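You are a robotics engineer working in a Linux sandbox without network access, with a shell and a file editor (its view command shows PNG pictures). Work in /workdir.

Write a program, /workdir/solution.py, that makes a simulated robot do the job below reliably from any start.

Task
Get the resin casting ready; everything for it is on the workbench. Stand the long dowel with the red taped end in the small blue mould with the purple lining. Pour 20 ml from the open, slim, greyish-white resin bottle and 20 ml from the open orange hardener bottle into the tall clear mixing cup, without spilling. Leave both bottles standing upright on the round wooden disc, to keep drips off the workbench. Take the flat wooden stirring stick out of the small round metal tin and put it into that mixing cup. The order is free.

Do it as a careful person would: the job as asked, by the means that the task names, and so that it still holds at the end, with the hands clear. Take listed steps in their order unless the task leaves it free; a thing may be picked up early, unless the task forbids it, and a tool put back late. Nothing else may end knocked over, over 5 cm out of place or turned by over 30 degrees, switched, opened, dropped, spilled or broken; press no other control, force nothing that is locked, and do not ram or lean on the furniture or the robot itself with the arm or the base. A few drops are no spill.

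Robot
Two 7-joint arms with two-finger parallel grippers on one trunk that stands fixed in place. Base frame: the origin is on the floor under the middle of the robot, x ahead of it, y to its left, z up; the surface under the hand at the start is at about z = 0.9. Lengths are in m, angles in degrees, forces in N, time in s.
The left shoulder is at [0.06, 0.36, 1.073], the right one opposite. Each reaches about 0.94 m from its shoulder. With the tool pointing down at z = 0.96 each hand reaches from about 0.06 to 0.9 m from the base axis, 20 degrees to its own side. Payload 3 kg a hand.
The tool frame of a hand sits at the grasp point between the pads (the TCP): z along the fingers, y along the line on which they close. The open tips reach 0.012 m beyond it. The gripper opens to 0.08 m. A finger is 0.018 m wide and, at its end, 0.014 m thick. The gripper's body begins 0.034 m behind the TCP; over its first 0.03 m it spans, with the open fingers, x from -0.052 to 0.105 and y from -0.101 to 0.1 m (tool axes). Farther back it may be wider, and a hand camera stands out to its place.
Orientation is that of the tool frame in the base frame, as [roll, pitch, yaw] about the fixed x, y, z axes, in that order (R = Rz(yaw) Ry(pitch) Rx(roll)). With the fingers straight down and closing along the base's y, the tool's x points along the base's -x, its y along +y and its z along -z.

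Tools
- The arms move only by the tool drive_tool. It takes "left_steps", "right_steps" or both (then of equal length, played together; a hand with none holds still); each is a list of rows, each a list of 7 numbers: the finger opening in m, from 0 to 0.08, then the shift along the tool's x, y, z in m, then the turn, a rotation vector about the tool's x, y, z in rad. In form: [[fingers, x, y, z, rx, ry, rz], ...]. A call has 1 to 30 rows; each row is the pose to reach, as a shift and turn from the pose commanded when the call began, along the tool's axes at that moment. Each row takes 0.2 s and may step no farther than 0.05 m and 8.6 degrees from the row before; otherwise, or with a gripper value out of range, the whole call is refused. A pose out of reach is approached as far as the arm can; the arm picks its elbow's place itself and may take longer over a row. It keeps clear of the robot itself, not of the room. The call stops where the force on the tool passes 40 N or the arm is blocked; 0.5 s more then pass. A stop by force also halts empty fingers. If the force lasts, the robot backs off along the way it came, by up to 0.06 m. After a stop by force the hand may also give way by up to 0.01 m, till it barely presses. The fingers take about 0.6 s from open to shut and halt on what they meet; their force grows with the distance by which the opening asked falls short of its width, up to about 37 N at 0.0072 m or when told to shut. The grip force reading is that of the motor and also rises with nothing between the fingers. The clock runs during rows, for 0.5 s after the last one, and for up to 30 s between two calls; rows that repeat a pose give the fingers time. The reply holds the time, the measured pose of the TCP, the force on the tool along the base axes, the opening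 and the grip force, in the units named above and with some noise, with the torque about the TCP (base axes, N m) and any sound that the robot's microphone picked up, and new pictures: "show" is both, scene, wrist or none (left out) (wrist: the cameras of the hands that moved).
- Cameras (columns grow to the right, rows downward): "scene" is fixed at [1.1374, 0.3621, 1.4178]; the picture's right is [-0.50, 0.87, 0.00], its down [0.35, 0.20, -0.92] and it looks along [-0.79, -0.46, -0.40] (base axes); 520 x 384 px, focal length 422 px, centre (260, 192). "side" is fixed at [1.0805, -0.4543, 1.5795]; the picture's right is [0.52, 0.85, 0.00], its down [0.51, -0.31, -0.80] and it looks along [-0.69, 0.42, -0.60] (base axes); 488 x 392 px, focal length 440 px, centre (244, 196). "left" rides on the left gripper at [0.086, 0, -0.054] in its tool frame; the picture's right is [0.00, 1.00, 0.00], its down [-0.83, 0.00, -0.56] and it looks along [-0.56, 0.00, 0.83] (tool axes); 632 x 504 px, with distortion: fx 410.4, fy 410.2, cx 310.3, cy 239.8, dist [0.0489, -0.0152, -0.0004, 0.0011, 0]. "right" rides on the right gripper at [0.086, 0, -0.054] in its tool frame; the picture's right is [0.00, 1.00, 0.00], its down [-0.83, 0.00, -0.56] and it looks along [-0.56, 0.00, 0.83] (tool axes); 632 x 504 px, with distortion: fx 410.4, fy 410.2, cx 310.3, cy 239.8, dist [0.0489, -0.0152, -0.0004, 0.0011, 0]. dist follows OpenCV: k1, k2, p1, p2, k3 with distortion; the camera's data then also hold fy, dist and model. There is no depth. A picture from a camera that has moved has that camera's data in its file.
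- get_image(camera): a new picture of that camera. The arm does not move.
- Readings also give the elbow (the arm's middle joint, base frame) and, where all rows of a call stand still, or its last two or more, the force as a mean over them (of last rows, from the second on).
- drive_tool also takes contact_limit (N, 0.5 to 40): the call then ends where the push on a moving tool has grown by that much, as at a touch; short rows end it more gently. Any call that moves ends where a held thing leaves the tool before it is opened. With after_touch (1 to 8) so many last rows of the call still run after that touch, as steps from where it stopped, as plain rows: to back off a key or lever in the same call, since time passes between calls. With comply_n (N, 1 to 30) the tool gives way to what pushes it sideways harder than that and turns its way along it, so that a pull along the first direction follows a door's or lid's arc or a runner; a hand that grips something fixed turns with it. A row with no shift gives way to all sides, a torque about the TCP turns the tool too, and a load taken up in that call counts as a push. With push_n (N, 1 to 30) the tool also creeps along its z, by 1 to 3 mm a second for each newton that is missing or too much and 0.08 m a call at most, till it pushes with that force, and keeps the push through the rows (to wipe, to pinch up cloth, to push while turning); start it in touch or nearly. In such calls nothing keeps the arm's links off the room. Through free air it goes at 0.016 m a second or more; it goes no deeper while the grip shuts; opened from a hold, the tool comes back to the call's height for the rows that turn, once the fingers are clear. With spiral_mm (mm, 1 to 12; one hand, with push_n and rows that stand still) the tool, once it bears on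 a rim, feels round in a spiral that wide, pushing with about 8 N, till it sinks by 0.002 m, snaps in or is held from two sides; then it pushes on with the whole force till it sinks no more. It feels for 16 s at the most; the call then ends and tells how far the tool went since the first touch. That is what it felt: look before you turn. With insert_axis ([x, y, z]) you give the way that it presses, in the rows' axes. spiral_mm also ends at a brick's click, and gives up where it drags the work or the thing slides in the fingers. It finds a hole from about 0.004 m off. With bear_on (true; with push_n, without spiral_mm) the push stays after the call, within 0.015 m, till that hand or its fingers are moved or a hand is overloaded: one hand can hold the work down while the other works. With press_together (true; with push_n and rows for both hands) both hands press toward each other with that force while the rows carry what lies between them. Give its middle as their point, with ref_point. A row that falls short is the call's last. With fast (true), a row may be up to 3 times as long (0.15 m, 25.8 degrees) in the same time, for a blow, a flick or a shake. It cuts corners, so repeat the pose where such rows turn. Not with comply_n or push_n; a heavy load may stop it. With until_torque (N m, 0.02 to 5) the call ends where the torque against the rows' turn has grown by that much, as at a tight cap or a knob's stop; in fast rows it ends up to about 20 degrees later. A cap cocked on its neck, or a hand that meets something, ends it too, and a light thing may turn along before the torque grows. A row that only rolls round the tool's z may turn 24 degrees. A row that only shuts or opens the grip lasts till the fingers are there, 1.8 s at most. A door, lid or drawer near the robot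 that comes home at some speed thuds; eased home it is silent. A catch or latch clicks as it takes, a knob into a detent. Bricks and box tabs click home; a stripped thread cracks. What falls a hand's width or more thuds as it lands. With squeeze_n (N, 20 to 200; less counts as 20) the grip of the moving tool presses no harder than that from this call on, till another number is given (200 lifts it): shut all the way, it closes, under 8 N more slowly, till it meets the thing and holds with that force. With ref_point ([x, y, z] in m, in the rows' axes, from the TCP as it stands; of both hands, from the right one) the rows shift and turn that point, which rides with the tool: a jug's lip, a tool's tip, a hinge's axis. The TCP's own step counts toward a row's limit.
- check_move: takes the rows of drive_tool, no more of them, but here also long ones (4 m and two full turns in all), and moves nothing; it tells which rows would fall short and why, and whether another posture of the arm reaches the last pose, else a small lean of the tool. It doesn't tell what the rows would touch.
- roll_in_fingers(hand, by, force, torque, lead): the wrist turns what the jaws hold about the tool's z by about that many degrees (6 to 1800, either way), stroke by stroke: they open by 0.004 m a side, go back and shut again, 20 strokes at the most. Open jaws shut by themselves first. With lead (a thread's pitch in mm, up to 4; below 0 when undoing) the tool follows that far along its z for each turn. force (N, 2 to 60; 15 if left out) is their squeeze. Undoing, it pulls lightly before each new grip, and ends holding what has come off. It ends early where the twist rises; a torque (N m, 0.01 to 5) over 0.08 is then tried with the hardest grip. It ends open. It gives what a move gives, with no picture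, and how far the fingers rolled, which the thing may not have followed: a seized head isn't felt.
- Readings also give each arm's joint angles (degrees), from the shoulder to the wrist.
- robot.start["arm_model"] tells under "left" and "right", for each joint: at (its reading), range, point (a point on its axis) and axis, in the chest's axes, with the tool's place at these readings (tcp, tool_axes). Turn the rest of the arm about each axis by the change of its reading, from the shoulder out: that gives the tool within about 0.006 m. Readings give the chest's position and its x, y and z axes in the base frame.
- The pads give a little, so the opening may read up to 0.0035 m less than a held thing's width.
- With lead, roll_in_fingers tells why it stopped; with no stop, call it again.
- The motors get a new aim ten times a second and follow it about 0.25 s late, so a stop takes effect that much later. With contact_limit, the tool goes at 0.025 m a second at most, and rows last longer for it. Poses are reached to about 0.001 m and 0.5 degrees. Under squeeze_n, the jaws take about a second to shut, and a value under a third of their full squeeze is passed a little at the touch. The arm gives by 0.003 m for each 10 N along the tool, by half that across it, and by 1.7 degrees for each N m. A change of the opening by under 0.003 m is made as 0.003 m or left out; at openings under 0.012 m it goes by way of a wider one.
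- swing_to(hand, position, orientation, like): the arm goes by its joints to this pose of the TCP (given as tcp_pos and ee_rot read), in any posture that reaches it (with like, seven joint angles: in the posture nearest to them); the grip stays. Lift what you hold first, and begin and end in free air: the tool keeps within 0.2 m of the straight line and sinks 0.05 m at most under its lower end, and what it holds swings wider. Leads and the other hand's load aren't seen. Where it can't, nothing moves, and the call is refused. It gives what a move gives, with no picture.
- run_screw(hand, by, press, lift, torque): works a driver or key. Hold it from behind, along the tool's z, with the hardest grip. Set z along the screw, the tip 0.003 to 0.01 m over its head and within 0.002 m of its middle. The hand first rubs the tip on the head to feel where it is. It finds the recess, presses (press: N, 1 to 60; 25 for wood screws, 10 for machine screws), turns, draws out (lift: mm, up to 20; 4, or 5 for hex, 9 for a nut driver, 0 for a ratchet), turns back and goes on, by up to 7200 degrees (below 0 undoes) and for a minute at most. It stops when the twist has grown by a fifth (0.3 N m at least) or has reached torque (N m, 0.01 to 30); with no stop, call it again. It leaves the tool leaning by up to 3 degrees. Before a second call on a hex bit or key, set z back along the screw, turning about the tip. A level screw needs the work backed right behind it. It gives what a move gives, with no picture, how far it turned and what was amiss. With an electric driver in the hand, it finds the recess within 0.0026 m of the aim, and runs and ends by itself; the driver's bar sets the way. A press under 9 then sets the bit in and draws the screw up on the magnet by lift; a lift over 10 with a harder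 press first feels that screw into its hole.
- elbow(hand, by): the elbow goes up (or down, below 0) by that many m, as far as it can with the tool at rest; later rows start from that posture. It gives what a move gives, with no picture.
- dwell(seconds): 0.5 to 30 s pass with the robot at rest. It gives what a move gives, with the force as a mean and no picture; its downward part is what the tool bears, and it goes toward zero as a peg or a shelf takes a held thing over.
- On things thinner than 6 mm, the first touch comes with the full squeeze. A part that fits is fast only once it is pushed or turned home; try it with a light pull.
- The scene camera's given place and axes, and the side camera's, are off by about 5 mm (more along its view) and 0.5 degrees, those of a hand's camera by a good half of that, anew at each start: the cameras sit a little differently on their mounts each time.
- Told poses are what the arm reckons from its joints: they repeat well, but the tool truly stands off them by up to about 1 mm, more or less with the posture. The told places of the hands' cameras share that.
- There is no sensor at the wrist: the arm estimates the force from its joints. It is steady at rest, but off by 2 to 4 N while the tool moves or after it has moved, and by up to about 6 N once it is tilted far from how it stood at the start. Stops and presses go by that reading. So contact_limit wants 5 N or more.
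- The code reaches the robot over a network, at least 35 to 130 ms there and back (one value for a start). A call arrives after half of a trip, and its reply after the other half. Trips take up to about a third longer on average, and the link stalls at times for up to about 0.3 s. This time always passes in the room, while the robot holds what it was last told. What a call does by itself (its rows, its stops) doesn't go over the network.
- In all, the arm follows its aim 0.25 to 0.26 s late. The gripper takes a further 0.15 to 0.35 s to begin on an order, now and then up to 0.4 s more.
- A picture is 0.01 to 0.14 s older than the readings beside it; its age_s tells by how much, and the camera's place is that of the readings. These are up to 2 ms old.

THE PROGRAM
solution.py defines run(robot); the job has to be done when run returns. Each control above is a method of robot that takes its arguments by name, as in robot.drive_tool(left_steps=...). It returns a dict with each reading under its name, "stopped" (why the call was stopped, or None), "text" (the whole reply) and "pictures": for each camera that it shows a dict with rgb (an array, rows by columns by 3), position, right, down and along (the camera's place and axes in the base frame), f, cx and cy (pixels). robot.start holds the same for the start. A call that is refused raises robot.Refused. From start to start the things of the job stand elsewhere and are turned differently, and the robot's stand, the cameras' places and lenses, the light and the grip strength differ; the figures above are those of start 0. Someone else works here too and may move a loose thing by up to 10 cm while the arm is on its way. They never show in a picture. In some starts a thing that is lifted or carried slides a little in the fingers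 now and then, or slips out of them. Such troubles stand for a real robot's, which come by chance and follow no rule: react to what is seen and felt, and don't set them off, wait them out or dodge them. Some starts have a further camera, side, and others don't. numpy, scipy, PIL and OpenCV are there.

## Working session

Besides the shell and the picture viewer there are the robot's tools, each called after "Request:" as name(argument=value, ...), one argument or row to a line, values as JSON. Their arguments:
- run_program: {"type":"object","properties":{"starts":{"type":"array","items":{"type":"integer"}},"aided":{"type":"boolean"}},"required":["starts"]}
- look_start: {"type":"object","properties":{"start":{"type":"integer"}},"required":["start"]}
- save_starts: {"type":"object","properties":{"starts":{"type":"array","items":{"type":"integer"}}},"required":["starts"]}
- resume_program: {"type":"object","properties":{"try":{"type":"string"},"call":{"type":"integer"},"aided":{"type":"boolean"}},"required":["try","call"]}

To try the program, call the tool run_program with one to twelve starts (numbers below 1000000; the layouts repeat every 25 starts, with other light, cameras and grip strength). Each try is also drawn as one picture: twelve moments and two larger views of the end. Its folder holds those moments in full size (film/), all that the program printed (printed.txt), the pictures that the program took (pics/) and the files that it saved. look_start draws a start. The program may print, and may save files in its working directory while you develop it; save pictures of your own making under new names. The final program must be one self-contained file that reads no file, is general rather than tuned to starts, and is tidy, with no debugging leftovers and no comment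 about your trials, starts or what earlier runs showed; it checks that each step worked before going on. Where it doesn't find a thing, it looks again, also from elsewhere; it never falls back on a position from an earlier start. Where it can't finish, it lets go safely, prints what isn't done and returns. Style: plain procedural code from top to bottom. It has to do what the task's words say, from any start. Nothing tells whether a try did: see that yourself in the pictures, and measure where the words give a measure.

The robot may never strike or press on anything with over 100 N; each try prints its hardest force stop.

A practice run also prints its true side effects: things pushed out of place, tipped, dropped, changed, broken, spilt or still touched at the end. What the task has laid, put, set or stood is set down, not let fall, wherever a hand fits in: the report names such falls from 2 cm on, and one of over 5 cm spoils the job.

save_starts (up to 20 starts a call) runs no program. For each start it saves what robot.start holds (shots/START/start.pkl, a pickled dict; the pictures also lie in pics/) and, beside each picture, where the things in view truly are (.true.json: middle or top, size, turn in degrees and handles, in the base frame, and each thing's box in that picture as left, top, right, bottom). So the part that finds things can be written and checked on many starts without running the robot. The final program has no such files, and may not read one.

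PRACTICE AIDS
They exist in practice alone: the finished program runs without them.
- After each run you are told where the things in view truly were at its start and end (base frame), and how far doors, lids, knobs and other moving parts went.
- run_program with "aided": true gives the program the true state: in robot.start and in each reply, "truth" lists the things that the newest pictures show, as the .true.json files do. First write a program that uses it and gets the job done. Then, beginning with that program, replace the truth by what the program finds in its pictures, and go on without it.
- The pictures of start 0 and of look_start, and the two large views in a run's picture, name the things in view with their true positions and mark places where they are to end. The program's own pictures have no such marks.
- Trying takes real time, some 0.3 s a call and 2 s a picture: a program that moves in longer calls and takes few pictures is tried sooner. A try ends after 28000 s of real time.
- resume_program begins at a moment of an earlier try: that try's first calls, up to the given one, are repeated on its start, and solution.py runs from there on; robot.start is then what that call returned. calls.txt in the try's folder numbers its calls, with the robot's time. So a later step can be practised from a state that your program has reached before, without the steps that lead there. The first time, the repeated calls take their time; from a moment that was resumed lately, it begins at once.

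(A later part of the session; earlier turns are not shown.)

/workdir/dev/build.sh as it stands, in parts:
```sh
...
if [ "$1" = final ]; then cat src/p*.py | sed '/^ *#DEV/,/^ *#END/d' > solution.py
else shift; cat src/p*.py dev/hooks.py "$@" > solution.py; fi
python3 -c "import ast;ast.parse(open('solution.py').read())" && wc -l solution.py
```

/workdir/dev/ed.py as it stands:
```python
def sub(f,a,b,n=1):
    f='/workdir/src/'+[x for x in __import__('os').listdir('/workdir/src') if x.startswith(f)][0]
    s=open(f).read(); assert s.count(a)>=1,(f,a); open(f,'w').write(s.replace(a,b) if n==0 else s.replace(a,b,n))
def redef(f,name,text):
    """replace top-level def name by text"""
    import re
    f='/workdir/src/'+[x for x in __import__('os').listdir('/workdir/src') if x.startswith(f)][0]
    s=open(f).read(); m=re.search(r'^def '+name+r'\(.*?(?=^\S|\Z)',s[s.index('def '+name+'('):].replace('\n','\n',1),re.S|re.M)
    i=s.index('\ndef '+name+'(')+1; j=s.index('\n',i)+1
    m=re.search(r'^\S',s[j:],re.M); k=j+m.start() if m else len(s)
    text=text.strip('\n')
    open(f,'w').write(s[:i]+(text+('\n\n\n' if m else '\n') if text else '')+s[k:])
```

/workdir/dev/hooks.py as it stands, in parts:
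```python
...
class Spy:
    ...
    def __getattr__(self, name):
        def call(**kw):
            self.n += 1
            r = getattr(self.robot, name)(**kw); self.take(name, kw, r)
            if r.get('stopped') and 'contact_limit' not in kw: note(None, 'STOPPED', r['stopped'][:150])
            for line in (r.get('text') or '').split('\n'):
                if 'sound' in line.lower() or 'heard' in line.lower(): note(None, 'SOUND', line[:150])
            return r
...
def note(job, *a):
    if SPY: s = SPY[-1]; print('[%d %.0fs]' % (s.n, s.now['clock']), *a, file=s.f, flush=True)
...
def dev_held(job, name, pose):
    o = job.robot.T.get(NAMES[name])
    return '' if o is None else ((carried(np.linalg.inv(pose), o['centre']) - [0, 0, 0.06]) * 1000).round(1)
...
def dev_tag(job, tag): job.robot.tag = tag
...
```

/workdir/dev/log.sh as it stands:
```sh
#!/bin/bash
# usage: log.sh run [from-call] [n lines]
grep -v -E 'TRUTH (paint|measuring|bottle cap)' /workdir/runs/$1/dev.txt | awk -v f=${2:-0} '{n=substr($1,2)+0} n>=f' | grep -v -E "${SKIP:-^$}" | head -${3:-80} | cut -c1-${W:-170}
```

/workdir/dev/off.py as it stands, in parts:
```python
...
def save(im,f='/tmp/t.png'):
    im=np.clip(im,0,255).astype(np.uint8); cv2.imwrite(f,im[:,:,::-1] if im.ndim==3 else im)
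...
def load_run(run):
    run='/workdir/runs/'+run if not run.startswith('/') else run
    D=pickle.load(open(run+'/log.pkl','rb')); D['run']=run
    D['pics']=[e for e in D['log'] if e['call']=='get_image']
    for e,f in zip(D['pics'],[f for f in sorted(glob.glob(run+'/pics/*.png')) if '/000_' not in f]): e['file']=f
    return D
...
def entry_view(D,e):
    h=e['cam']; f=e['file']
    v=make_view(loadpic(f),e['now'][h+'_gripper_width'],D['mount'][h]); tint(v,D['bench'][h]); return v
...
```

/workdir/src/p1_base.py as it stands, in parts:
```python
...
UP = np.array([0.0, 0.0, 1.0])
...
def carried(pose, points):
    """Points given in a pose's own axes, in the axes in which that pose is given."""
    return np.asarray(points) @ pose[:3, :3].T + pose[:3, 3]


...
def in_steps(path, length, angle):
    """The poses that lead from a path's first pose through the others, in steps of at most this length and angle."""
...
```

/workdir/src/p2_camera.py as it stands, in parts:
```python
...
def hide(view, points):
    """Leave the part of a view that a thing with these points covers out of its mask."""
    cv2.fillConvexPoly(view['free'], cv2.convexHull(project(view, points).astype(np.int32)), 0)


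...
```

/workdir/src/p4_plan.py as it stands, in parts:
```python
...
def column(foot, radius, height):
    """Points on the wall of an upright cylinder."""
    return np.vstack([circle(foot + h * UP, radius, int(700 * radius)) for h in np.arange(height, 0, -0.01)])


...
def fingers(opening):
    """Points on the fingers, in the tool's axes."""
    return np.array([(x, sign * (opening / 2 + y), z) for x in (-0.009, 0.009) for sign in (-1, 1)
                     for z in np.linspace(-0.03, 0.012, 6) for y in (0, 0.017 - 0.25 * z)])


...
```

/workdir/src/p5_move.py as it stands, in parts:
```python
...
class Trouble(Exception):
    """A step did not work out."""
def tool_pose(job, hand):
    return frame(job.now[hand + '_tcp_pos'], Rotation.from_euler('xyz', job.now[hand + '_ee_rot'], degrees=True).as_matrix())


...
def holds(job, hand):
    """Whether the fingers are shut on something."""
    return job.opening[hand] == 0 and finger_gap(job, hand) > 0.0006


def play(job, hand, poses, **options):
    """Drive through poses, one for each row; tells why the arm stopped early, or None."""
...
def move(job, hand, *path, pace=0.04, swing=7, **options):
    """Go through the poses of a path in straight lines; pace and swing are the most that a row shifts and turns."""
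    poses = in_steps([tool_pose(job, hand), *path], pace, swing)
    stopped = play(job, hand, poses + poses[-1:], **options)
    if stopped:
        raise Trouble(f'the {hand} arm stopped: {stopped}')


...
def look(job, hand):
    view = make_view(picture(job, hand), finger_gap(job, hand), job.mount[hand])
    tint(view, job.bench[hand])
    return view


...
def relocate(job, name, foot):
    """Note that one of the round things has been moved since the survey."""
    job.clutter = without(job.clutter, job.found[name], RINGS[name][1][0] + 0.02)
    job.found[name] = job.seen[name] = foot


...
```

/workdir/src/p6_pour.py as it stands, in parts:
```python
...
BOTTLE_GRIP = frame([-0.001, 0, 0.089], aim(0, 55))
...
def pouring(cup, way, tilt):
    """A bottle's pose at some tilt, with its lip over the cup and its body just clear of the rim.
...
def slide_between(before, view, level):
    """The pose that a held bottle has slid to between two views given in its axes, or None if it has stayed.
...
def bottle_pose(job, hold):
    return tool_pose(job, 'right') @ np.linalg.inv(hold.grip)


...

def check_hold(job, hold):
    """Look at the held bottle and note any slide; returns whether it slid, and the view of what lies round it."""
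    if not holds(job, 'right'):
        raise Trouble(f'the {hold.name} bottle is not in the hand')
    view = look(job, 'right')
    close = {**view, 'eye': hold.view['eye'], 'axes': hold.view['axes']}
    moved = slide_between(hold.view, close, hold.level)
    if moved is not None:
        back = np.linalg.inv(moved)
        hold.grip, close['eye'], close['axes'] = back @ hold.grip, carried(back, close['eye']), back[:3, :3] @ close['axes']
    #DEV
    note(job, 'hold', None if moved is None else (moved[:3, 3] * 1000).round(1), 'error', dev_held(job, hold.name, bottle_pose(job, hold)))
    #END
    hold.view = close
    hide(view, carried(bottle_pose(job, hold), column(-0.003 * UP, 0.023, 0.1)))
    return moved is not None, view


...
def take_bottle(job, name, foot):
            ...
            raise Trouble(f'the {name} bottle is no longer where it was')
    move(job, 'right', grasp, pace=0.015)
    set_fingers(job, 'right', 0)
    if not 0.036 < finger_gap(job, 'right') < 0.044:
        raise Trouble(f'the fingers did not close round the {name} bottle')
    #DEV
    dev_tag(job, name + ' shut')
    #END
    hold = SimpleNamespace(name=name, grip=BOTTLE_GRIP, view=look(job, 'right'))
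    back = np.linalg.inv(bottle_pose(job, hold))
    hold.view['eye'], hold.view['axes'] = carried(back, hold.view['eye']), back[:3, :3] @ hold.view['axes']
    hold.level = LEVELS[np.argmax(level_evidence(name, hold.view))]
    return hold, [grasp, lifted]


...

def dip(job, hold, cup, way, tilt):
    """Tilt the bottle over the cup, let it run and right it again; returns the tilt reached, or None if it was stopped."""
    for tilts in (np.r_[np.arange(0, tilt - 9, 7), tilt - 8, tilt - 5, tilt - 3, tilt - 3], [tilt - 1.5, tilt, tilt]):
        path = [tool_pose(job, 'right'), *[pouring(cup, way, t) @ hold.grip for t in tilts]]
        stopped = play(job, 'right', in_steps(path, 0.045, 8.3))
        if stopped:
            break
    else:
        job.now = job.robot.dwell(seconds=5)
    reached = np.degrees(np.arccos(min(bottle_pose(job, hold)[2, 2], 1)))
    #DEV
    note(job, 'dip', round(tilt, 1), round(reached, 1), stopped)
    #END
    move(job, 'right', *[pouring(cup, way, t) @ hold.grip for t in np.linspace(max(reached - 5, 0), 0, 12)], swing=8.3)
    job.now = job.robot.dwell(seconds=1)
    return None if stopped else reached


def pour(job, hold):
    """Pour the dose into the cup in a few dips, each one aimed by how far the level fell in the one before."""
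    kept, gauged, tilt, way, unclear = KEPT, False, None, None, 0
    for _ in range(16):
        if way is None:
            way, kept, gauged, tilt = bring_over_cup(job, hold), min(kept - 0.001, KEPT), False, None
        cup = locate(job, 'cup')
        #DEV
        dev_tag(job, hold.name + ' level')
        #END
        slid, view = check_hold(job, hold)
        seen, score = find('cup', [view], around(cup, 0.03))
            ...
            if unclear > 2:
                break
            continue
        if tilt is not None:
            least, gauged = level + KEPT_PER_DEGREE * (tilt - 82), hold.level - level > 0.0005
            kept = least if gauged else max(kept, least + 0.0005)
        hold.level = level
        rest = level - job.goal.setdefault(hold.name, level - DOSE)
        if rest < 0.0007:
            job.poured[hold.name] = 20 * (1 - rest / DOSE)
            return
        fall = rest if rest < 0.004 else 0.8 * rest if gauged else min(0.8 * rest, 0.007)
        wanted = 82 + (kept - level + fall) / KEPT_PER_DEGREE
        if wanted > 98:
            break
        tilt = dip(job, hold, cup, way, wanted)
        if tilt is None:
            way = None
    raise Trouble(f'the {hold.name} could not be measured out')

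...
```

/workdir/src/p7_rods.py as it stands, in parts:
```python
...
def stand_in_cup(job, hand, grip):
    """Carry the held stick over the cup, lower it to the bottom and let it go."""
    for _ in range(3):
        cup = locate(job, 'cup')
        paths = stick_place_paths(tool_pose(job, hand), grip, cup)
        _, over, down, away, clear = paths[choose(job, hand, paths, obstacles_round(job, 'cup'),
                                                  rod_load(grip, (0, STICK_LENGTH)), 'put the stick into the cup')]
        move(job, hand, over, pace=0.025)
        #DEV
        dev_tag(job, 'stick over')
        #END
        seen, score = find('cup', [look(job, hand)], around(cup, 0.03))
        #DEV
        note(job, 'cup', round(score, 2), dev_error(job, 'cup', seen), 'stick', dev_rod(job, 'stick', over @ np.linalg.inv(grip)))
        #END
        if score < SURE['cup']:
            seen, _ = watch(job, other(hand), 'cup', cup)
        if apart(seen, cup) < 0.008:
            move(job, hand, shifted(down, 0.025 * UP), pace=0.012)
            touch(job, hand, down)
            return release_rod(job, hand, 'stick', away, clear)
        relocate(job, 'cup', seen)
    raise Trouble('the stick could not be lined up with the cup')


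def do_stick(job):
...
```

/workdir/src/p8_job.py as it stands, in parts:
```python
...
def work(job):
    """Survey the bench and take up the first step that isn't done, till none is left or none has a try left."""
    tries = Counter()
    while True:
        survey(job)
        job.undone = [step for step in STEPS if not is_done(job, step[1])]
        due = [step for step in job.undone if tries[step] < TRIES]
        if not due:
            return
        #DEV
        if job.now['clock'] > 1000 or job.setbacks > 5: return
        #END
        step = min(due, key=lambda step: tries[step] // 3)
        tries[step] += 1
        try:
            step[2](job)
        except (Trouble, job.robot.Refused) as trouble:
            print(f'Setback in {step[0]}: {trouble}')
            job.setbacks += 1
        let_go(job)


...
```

```bash
cd /workdir; cat > /tmp/e7.py <<'EOF'
exec(open('dev/ed.py').read())
redef('p6','check_hold','''
def look_at_held(job, hold):
    """A new view, the same in the held bottle's axes, and the pose that the bottle has slid to, if it has."""
    if not holds(job, 'right'):
        raise Trouble(f'the {hold.name} bottle is not in the hand')
    view = look(job, 'right')
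    close = {**view, 'eye': hold.view['eye'], 'axes': hold.view['axes']}
    return view, close, slide_between(hold.view, close, hold.level)


def check_hold(job, hold):
    """Look at the upright held bottle and note any slide; returns whether it slid, and the view of what lies round it."""
    view, close, moved = look_at_held(job, hold)
    if moved is not None:
        back = np.linalg.inv(moved)
        hold.grip, close['eye'], close['axes'] = back @ hold.grip, carried(back, close['eye']), back[:3, :3] @ close['axes']
    #DEV
    note(job, 'hold', None if moved is None else (moved[:3, 3] * 1000).round(1), 'error', dev_held(job, hold.name, bottle_pose(job, hold)))
    #END
    hold.view = close
    hide(view, carried(bottle_pose(job, hold), column(-0.003 * UP, 0.023, 0.1)))
    return moved is not None, view
''')
redef('p6','dip','''
def dip(job, hold, cup, way, tilt):
    """Tilt the bottle over the cup, let it run and right it again; returns the tilt reached, or None if it was stopped.

    Just before it begins to run, the dip is broken off if the bottle seems to have slid in the fingers."""
    def tilt_through(*tilts):
        path = [tool_pose(job, 'right'), *[pouring(cup, way, t) @ hold.grip for t in tilts]]
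        return play(job, 'right', in_steps(path, 0.045, 8.3))

    stopped = tilt_through(*np.arange(0, tilt - 10, 7), tilt - 9, tilt - 6, tilt - 4, tilt - 4)
    #DEV
    dev_tag(job, hold.name + ' tilted')
    #END
    if not stopped and hold.doubts < 3 and look_at_held(job, hold)[2] is not None:
        hold.doubts += 1
    elif not stopped:
        stopped = tilt_through(tilt - 2.5, tilt - 1, tilt, tilt)
        job.now = job.robot.dwell(seconds=0.5 if stopped else 4)
    reached = np.degrees(np.arccos(min(bottle_pose(job, hold)[2, 2], 1)))
    #DEV
    note(job, 'dip', round(tilt, 1), round(reached, 1), stopped)
    #END
    move(job, 'right', *[pouring(cup, way, t) @ hold.grip for t in np.linspace(max(reached - 5, 0), 0, 12)], swing=8.3)
    job.now = job.robot.dwell(seconds=1)
    return None if stopped else reached
''')
sub('p6',"grip=BOTTLE_GRIP, view=look","grip=BOTTLE_GRIP, doubts=0, view=look")
sub('p6',"for _ in range(16):","for _ in range(24):")
sub('p6',"""            relocate(job, 'cup', seen)
            way = None
            continue
        level""","""            relocate(job, 'cup', seen)
            way, kept = None, kept - 0.002 * slid
            continue
        level""")
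sub('p6',"if rest < 0.0007:","if rest < 0.0008:")
sub('p6',"fall = rest if rest < 0.004 else 0.8 * rest if gauged else min(0.8 * rest, 0.007)","fall = 0.8 * rest if gauged else min(0.8 * rest, 0.007)")
s=open('dev/hooks.py').read()
s=s.replace("if 'sound' in line.lower() or","if 'leant' in line or 'sound' in line.lower() or")
open('dev/hooks.py','w').write(s)
sub('p8',"job.now['clock'] > 1000","job.now['clock'] > 1500")
EOF
python3 /tmp/e7.py; SKIP='locate|on disc|calib|TRUTH (paint|meas|bottle)|stick in tin' dev/log.sh 013_start60 235 22; grep -h ' disc [0-9]' runs/013*/dev.txt | grep -v -E 'watch|locate' | awk '{printf "%s ", $4}'
```

```text
[236 406s] hold None error [-1.4  0.   0.7]
[236 406s] cup 0.61 [-0.5  0.5]
[236 406s] level 61.2 score 1.36 rival 0.41
[239 417s] dip 84.0 84.1 None
[243 423s] hold None error [-1.1  0.4  0.7]
[243 423s] cup 0.61 [-0.5  0.5]
[243 423s] level 55.8 score 1.48 rival 0.43
[246 434s] dip 84.7 84.7 None
[250 440s] hold None error [-0.6  0.3  0.1]
[250 440s] cup 0.61 [0.5 0.5]
[250 440s] level 53.0 score 1.27 rival 0.49
[251 442s] choose stand the hardener on the disc 20 [(0.72, (150, 225))]
[254 448s] hold None error [-0.7 -0.2  0.1]
[254 448s] disc 0.5 [0.5 0.5]
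[255 455s] touch right True [ 0.3716 -0.3846  1.0067] short 0.0077
[256 456s] touch right True [ 0.3716 -0.3846  1.0067] short 0.0077
[325 544s] stick 0.72 [ 1.3 -0.5  0.6] elev 61/63 az 87/85.0
[325 544s] takes 21 [(0.76, ('left', (-16, 90)))] direct 4
[325 544s] choose take the stick 4 [(0.76, ('left', (-16, 90)))]
[329 561s] near tin 0.63 [0. 0. 0.] [ 0. -0.]
[332 566s] gap 0.0013
[334 570s] choose put the stick into the cup 18 [(0.76, 105)]
stand 0.77 stand 0.56 stand 0.0 look stand 0.47 stand 0.0 look stand 0.64 stand 0.0 look stand 0.71 stand 0.0 look stand 0.45 stand 0.66 stand 0.66 stand 0.0 look stand 0.84 stand 0.0 look stand 0.5 
```

```bash
cd /workdir; SKIP='on disc|calib|TRUTH (paint|meas|bottle)|stick in tin|locate (disc|tin|mould)' dev/log.sh 013_start60 334 24; grep -h '\] cup ' runs/01[23]*/dev.txt | awk '{print $4}' | sort -n | head -20 | tr '\n' ' '; cat > /tmp/s9.py <<'EOF'
exec(open('dev/off.py').read())
D=load_run('013_start60')
e=[e for e in D['pics'] if e['tag']=='hardener level'][1]; a=entry_view(D,e)['rgb']
e=[e for e in D['pics'] if e['tag']=='stick over'][0]; b=entry_view(D,e)['rgb']
save(np.hstack([a,b]))
EOF
python3 /tmp/s9.py
```

```text
[334 570s] choose put the stick into the cup 18 [(0.76, 105)]
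[337 578s] cup 1.57 [-0. -1.] stick [ -0.8 -12.7   2.5] elev 90/90 az -160/-166.0
[339 584s] touch left False [ 0.5109 -0.0782  1.014 ] short 0.0006
[408 670s] locate cup [ 0.518 -0.076  0.9  ] 1.07 [-0.  0.]
[408 670s] locate cup [ 0.5175 -0.0755  0.9   ] 1.06 [-0.5  0.5]
[408 670s] dowel 0.71 [-0.5 -1.  -1.5] elev 0/0 az -178/2.0
[408 670s] takes 15 [(0.42, ('right', (190, -13, 0)))] direct 4
[408 670s] choose take the dowel 4 [(0.42, ('right', (190, -13, 0)))]
[412 700s] near dowel 0.99
[415 705s] gap 0.0053
[417 709s] choose put the dowel into the mould 18 [(0.86, -180)]
[418 714s] choose look at the mould 57 [(0.92, (135, 80))]
[424 725s] watch mould [0.397 0.103 0.9  ] 0.81 [ 0. -1.]
[424 725s] in hand 0.71 slid 0.0017 error [-0.  -0.  -1.7] elev 70/70 az -180/0.0 [-0.7 -0.  -1.6] elev 69/70 az -180/0.0
[495 818s] locate cup [ 0.517 -0.076  0.9  ] 1.04 [-1.  0.]
[495 818s] dowel in mould 0.9 [-2.2 -1.   0.2] elev 51/50 az 180/0.0
[495 818s] clock 818.4 calls 495 real 2381 {'resin': 21.4, 'hardener': 20.9} undone []
0.51 0.52 0.61 0.61 0.61 0.64 0.66 0.69 0.7 0.71 0.75 0.76 0.77 0.77 0.78 0.78 0.78 0.79 0.79 0.79 
```

View /tmp/t.png

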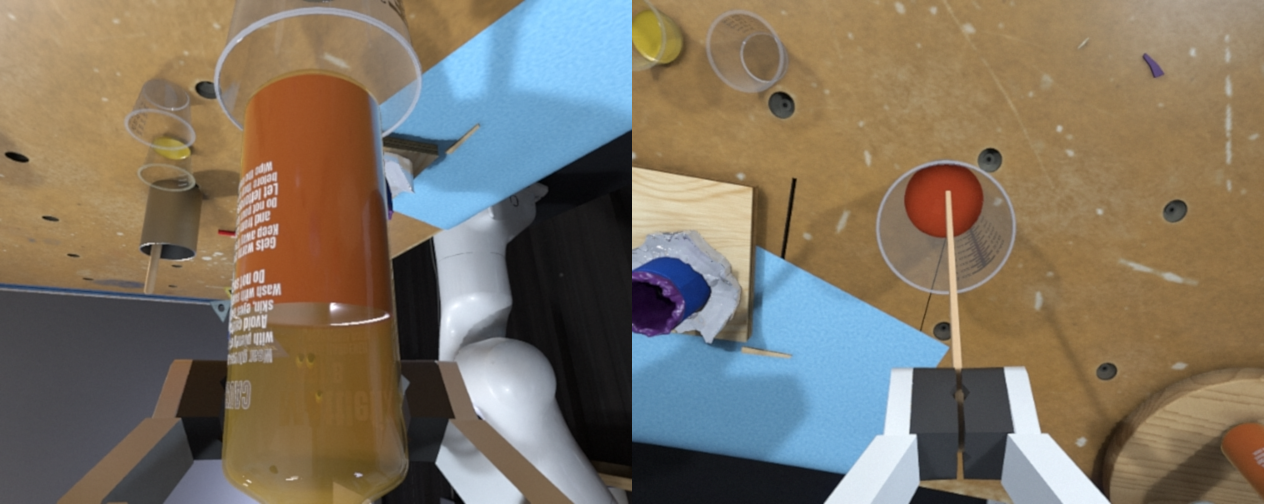

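```bash
cd /workdir; for d in runs/01[23]_start*; do echo "${d#runs/} $(grep -h -E '\] stick 0|choose take the stick|\] cup .* stick|choose put the stick' $d/dev.txt | sed -E 's/^\[[^]]*\] //; s/choose take the stick [0-9]+//; s/choose put the stick into the cup [0-9]+//; s/^cup [0-9.]+ \[[^]]*\]//' | tr -s ' ' | tr '\n' ' ' | cut -c1-190)"; done
```

```text
012_start25 
012_start26 stick 0.71 [ 1.3 -1.5 1.2] elev 58/63 az 87/85.0  [(0.71, ('left', (-16, 90)))]  [(0.71, 90)]  stick [ -1.5 -11.5 1.5] elev 90/90 az 180/178.0 
012_start27 stick 0.7 [-0.5 -2.1 2.9] elev 57/63 az 86/85.0  [(0.69, ('left', (-16, 90)))]  [(0.69, 90)]  stick [ 0.5 -7.5 0.5] elev 90/90 az 180/-177.0 
012_start28 stick 0.71 [ 0.6 -2. -0.7] elev 62/63 az 90/85.0  [(0.54, ('left', (-32, 270)))]  [(0.54, 45)]  stick [ 1.4 -9.2 -0.5] elev 90/89 az -148/141.0 
012_start29 
012_start30 stick 0.72 [ 1.2 -2. 1.2] elev 58/63 az 90/85.0  [(0.75, ('left', (-16, 90)))]  [(0.75, 90)]  stick [ 0.5 -8.5 0.5] elev 90/90 az 180/-178.0 
012_start31 stick 0.72 [ 1.2 -0.5 1.2] elev 58/63 az 87/85.0  [(0.69, ('left', (-16, 90)))]  [(0.69, 90)]  stick [-1.5 -7.5 2.5] elev 90/90 az 180/179.0 
012_start32 stick 0.72 [-0.1 -2.8 1.4] elev 59/63 az 90/85.0  [(0.66, ('left', (-16, 90)))]  [(0.66, 105)]  stick [ 0.7 -11. 0.5] elev 90/90 az -160/-164.0 
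012_start33 
012_start34 
012_start35 
012_start36 stick 0.74 [ 0.3 -2.4 2.4] elev 57/63 az 88/85.0  [(0.54, ('left', (-32, 270)))]  [(0.55, 15)]  stick [ 2.4 -8.4 -1.5] elev 90/90 az 54/111.0 
013_start37 stick 0.75 [ 0.3 -0.3 1.1] elev 61/63 az 85/85.0  [(0.69, ('left', (-16, 90)))]  [(0.69, 90)]  stick [-0.5 -5.5 0.5] elev 90/90 az 180/-178.0 
013_start38 stick 0.75 [-0. -1.4 1.3] elev 61/63 az 88/85.0  [(0.58, ('left', (-16, 90)))]  [(0.58, 90)]  stick [-0.5 -7.5 3.5] elev 90/90 az 180/-178.0 
013_start39 stick 0.74 [ 0.9 -0.8 1.1] elev 60/63 az 87/85.0  [(0.66, ('left', (-16, 90)))]  [(0.66, 90)]  stick [-0.5 -5.5 0.5] elev 90/90 az 180/-180.0 
013_start50 stick 0.74 [-1.2 -1.6 2.3] elev 60/63 az 87/85.0  [(0.71, ('left', (-16, 90)))]  [(0.71, 90)]  stick [-0. -6. -0.5] elev 90/90 az 180/-179.0 
013_start54 stick 0.71 [ 0.2 -0.7 3. ] elev 58/63 az 86/85.0  [(0.66, ('left', (-16, 90)))]  [(0.66, 90)]  stick [-0. -8. 0.5] elev 90/90 az 180/180.0 
013_start58 stick 0.71 [-0.7 -0.6 1.7] elev 61/63 az 84/85.0  [(0.67, ('left', (-16, 90)))]  [(0.67, 90)]  stick [ 0.5 -4.5 2.5] elev 90/90 az 180/-175.0 
013_start59 stick 0.79 [ 0.2 -2. 3. ] elev 58/63 az 85/85.0  [(0.53, ('left', (-32, 270)))]  [(0.53, 45)]  stick [ 2.1 -11.3 0.5] elev 90/89 az -148/139.0 
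013_start60 stick 0.72 [ 1.3 -0.5 0.6] elev 61/63 az 87/85.0  [(0.76, ('left', (-16, 90)))]  [(0.76, 105)]  stick [ -0.8 -12.7 2.5] elev 90/90 az -160/-166.0 
```

```bash
cd /workdir && wc -l src/* && ls dev
```

```text
  135 src/p1_base.py
  151 src/p2_camera.py
  300 src/p3_find.py
  138 src/p4_plan.py
  253 src/p5_move.py
  383 src/p6_pour.py
  292 src/p7_rods.py
   60 src/p8_job.py
 1712 total
base.py
build.sh
cache_007_start3left.pkl
cache_007_start3right.pkl
cache_008_start10left.pkl
cache_008_start10right.pkl
cache_008_start11left.pkl
cache_008_start11right.pkl
cache_008_start13left.pkl
cache_008_start13right.pkl
cache_008_start14left.pkl
cache_008_start14right.pkl
cache_008_start1left.pkl
cache_008_start1right.pkl
cache_008_start4left.pkl
cache_008_start4right.pkl
cache_008_start5left.pkl
cache_008_start5right.pkl
cache_008_start6left.pkl
cache_008_start6right.pkl
cache_008_start8left.pkl
cache_008_start8right.pkl
cache_008_start9left.pkl
cache_008_start9right.pkl
cache_010_start2left.pkl
cache_010_start2right.pkl
cache_010_start7left.pkl
cache_010_start7right.pkl
clutter_1.pkl
clutter_10.pkl
clutter_11.pkl
clutter_13.pkl
clutter_14.pkl
clutter_2.pkl
clutter_3.pkl
clutter_4.pkl
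clutter_5.pkl
clutter_6.pkl
clutter_7.pkl
clutter_8.pkl
clutter_9.pkl
counter
e1.py
e2.py
e3.py
e4.py
e5.py
ed.py
hooks.py
log.sh
off.py
plan_test.py
pours.py
tile.py
vis.py
x1.py
x2.py
```

```bash
cd /workdir && cat src/p1* src/p2*
```

```text
"""Get the resin casting ready.

Both hand cameras survey the workbench before each step, to find the things and to see what is done.
The right arm pours from each bottle, reading the amount off the level in the bottle, and stands it on the disc.
Then the stirring stick goes into the mixing cup and the dowel into the mould, with the free hand looking on.
Lengths are in m, angles in degrees and volumes in ml, unless a name or a comment says otherwise.
"""
from collections import Counter
from types import SimpleNamespace

import cv2
import numpy as np
from scipy import ndimage
from scipy.optimize import least_squares
from scipy.spatial import cKDTree
from scipy.spatial.transform import Rotation

BENCH = 0.9
BACK = -0.16  # no part of an arm may go farther back, where the shelf is
WORK_AREA = (0.15, 0.95, -0.7, 0.7)
CELL = 0.005
HOVER, SURVEY_HEIGHT = 1.2, 1.28
CAMERA = np.array([0.086, 0.0, -0.054])
UP = np.array([0.0, 0.0, 1.0])
NOTHING = np.zeros((0, 3))
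HANDS = ('left', 'right')

# Sizes of the things. An outline lists (radius, height) of a round thing from its foot to its top.
BOTTLE = np.array([(0.019, 0.0), (0.021, 0.003), (0.021, 0.096), (0.0115, 0.105), (0.0115, 0.1195)])
CUP_RADIUS, CUP_HEIGHT = 0.0375, 0.0945
DISC_RADIUS, DISC_HEIGHT = 0.11, 0.018
TIN_RADIUS, TIN_HEIGHT = 0.027, 0.068
MOULD_RADIUS, MOULD_TOP = 0.024, 0.05
DOWEL_LENGTH, DOWEL_RADIUS, TAPE_LENGTH = 0.24, 0.0035, 0.05
STICK_LENGTH, STICK_WIDTH = 0.114, 0.01

# The least score at which a thing counts as found.
SURE = {'cup': 0.6, 'disc': 0.45, 'tin': 0.35, 'mould': 0.25, 'resin': 0.6, 'hardener': 0.55,
        'stick': 0.5, 'dowel': 0.4, 'standing dowel': 0.6}

# Where the left hand takes its survey pictures, as (x, y, azimuth, pitch); the right hand mirrors it.
SURVEY = [(0.50, 0.45, 80, 90), (0.42, 0.52, 0, 110), (0.42, 0.32, 0, 110), (0.40, 0.10, 0, 110), (0.52, 0.05, 70, 90),
          (0.58, 0.05, 0, 90), (0.60, 0.25, 0, 90), (0.58, 0.45, 0, 90), (0.50, 0.45, -90, 90), (0.38, 0.63, -50, 90)]


# ---------------------------------------------------------------- geometry

def unit(v):
    v = np.asarray(v, float)
    return v / np.linalg.norm(v, axis=-1, keepdims=True)


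def turn(axis, degrees):
    return cv2.Rodrigues(unit(axis) * np.radians(degrees))[0]


def rotvec(matrix):
    return Rotation.from_matrix(matrix).as_rotvec()


def heading(azimuth):
    return np.array([np.cos(np.radians(azimuth)), np.sin(np.radians(azimuth)), 0.0])


def bearing(v):
    return np.degrees(np.arctan2(v[1], v[0]))


def at_height(xy, z):
    return np.array([xy[0], xy[1], z])


def aim(azimuth, pitch):
    """Tool axes with the fingers along azimuth, pitch below the level; under 90 the camera is underneath."""
    return turn(UP, azimuth) @ turn([0, 1, 0], pitch - 90) @ np.diag([-1.0, 1.0, -1.0])


def frame(position, axes):
    """A pose as a 4 x 4 matrix."""
    pose = np.eye(4)
    pose[:3, :3], pose[:3, 3] = axes, position
    return pose


def shifted(pose, by):
    return frame(pose[:3, 3] + by, pose[:3, :3])


def raised(pose, z):
    return frame(at_height(pose[:3, 3], z), pose[:3, :3])


def carried(pose, points):
    """Points given in a pose's own axes, in the axes in which that pose is given."""
    return np.asarray(points) @ pose[:3, :3].T + pose[:3, 3]


def gap(a, b):
    """The distance and the angle between two poses."""
    return np.linalg.norm(a[:3, 3] - b[:3, 3]), np.degrees(np.linalg.norm(rotvec(a[:3, :3].T @ b[:3, :3])))


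def in_steps(path, length, angle):
    """The poses that lead from a path's first pose through the others, in steps of at most this length and angle."""
    poses = []
    for a, b in zip(path, path[1:]):
        count = max(1, int(np.ceil(max(np.divide(gap(a, b), (length, angle))) - 1e-6)))
        shift, spin = b[:3, 3] - a[:3, 3], rotvec(a[:3, :3].T @ b[:3, :3])
        poses += [frame(a[:3, 3] + k * shift, a[:3, :3] @ cv2.Rodrigues(k * spin)[0]) for k in np.arange(1, count + 1) / count]
    return poses


def apart(a, b):
    """The distance between places as seen from above."""
    return np.linalg.norm((a - b)[..., :2], axis=-1)


def variants(middle, spans, counts):
    """All combinations of values that lie evenly within spans of the middle ones, as rows."""
    values = [np.linspace(m - s, m + s, n) for m, s, n in zip(middle, spans, counts)]
    return np.stack(np.meshgrid(*values), -1).reshape(-1, len(values))


def slides(pivot, changes):
    """Poses that shift a thing and turn it about a pivot; a change is a shift, then turns about z, y and x."""
    poses = np.tile(np.eye(4), (len(changes), 1, 1))
    poses[:, :3, :3] = Rotation.from_euler('zyx', changes[:, 3:], degrees=True).as_matrix()
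    poses[:, :3, 3] = pivot + changes[:, :3] - poses[:, :3, :3] @ pivot
    return poses


def circle(centre, radius, count=72):
    a = np.linspace(0, 2 * np.pi, count, endpoint=False)
    return np.asarray(centre) + radius * np.stack([np.cos(a), np.sin(a), 0 * a], -1)


# ---------------------------------------------------------------- pictures

def make_view(picture, opening, mount):
    """A hand camera's picture with its log colours and a mask that leaves out the fingers."""
    rows, cols = np.indices(picture['rgb'].shape[:2])
    f, cx, cy = picture['f'], picture['cx'], picture['cy']
    fingers = (rows > cy + 0.24 * f) & (np.abs(cols - cx) > f * (5 * opening - 0.08))
    view = {'rgb': picture['rgb'], 'free': (~fingers).astype(np.float32),
            'log': np.log(cv2.GaussianBlur(picture['rgb'].astype(np.float32), (0, 0), 0.7) + 6),
            'K': np.array([[f, 0, cx], [0, picture.get('fy', f), cy], [0, 0, 1]]),
            'dist': np.array(picture.get('dist', np.zeros(5)), float),
            'told': (np.array(picture['position']), np.stack([picture[k] for k in ('right', 'down', 'along')], -1))}
    view['eye'], view['axes'] = mounted(view, mount)
    return view


def mounted(view, mount):
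    """The camera's place and axes, with the shift and turn by which it sits off its told place."""
    eye, axes = view['told']
    return eye + axes @ mount[:3], axes @ cv2.Rodrigues(mount[3:])[0]


def project(view, points):
    """Pixels of points; those far outside the field of view land outside the picture."""
    p = (np.asarray(points) - view['eye']) @ view['axes']
    z = np.maximum(p[..., 2], 1e-4)
    x, y = np.clip(p[..., 0] / z, -1.3, 1.3), np.clip(p[..., 1] / z, -1.3, 1.3)
    k1, k2, p1, p2, k3 = view['dist']
    r = x * x + y * y
    g = 1 + r * (k1 + r * (k2 + r * k3))
    K = view['K']
    return np.stack([K[0, 2] + K[0, 0] * (x * g + 2 * p1 * x * y + p2 * (r + 2 * x * x)),
                     K[1, 2] + K[1, 1] * (y * g + p1 * (r + 2 * y * y) + 2 * p2 * x * y)], -1).astype(np.float32)


def hide(view, points):
    """Leave the part of a view that a thing with these points covers out of its mask."""
    cv2.fillConvexPoly(view['free'], cv2.convexHull(project(view, points).astype(np.int32)), 0)


def rays(view, pixels):
    """Directions, in the camera's axes, in which it sees these pixels."""
    xy = cv2.undistortPoints(np.asarray(pixels, float).reshape(-1, 1, 2), view['K'], view['dist'])[:, 0]
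    return np.c_[xy, np.ones(len(xy))]


def on_plane(eye, directions, z):
    return eye + directions * ((z - eye[..., 2]) / directions[:, 2])[:, None]


def sample(image, pixels):
    """The image's values at an array of pixels of any shape; 0 outside the picture."""
    flat = pixels.reshape(-1, pixels.shape[-2], 2)
    values = cv2.remap(image, flat[..., 0], flat[..., 1], cv2.INTER_LINEAR)
    return values.reshape(pixels.shape[:-1] + image.shape[2:])


def level_grid(area, step, z):
    """Points of a level plane over area = (x from, x to, y from, y to); rows go along x."""
    x, y = np.meshgrid(np.arange(area[0], area[1], step), np.arange(area[2], area[3], step), indexing='ij')
    return np.stack([x, y, np.full_like(x, z)], -1).astype(np.float32)


def around(xy, reach):
    return xy[0] - reach, xy[0] + reach, xy[1] - reach, xy[1] + reach


def bench_marks(view):
    """Stains and holes of the bench top: their places, descriptors and viewing rays."""
    grid = level_grid(WORK_AREA, 0.001, BENCH)
    pixels = project(view, grid)
    seen = cv2.erode((sample(view['free'], pixels) > 0.99).astype(np.uint8), np.ones((21, 21)))
    grey = view['log'].mean(-1)
    detail = sample(grey - cv2.GaussianBlur(grey, (0, 0), 12), pixels)
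    points, descriptors = cv2.SIFT_create(600, contrastThreshold=0.03).detectAndCompute(
        np.clip(128 + 300 * detail, 0, 255).astype(np.uint8), seen)
    if len(points) < 2:
        return None
    places = np.array([(WORK_AREA[0] + 0.001 * k.pt[1], WORK_AREA[2] + 0.001 * k.pt[0], BENCH) for k in points])
    return places, descriptors, rays(view, project(view, places))


def calibrate(views):
    """Find how a hand camera sits on its mount, so that all its views agree about the bench top."""
    marks = [bench_marks(view) for view in views]
    pairs = []
    for i, a in enumerate(marks):
        for j, b in enumerate(marks[:i]):
            if a is not None and b is not None:
                near = np.linalg.norm(a[0][:, None] - b[0][None], axis=-1) < 0.025
                pairs += [(i, j, a[2][m[0].queryIdx], b[2][m[0].trainIdx])
                          for m in cv2.BFMatcher().knnMatch(a[1], b[1], 1, mask=near.astype(np.uint8))
                          if m and m[0].distance < 200]
    if len(pairs) < 60:
        return np.zeros(6)
    first, second, rays_first, rays_second = (np.array(column) for column in zip(*pairs))
    spread = np.repeat([0.003, 0.005], 3)

    def misfit(x):
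        eyes, axes = (np.array(column) for column in zip(*[mounted(view, x) for view in views]))
        a = on_plane(eyes[first], np.einsum('nij,nj->ni', axes[first], rays_first), BENCH)
        b = on_plane(eyes[second], np.einsum('nij,nj->ni', axes[second], rays_second), BENCH)
        return np.r_[(a - b)[:, :2].ravel(), 0.0005 * x / spread]

    x = np.zeros(6)
    for scale in (0.003, 0.0007):
        x = least_squares(misfit, x, loss='cauchy', f_scale=scale, x_scale=spread).x
    #DEV
    r = np.linalg.norm(misfit(x)[:-6].reshape(-1, 2), axis=1); note(None, 'calib', len(r), (r < 0.001).sum(), np.median(r).round(5), (x * 1000).round(1))
    #END
    return x


def bench_colour(views):
    """The bench top's median log colour in these views of one camera."""
    grid = level_grid((0.28, 0.9, -0.5, 0.5), 0.01, BENCH)
    values = []
    for view in views:
        pixels = project(view, grid)
        values.append(sample(view['log'], pixels)[sample(view['free'], pixels) > 0.99])
    return np.median(np.vstack(values), 0)


def tint(view, bench):
    """Add brightness, red over green and green over blue, all reckoned from the bench top's."""
    colour = view['log'] - bench
    view['light'] = colour.mean(-1)
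    view['red'] = colour[..., 0] - colour[..., 1]
    view['yellow'] = colour[..., 1] - colour[..., 2]


def above(value, low, high):
    """Rises from 0 at low to 1 at high."""
    return np.clip((value - low) / (high - low), 0, 1)


def blur(image, sigma):
    return cv2.GaussianBlur(image, (0, 0), sigma)


def edge_layers(view):
    """The strength of a view's edges, from coarse to fine."""
    edges = np.tanh(np.sqrt(np.square(np.gradient(view['log'], axis=(0, 1))).sum((0, 3))) / 0.1)
    return [blur(edges, sigma) - blur(edges, 3 * sigma + 2) for sigma in (4, 2, 1)]


def likeness(patterns, pattern):
    """From -1 to 1: how much each of some patterns is like a given one."""
    return unit(patterns - patterns.mean(-1, keepdims=True)) @ unit(pattern - pattern.mean())
```

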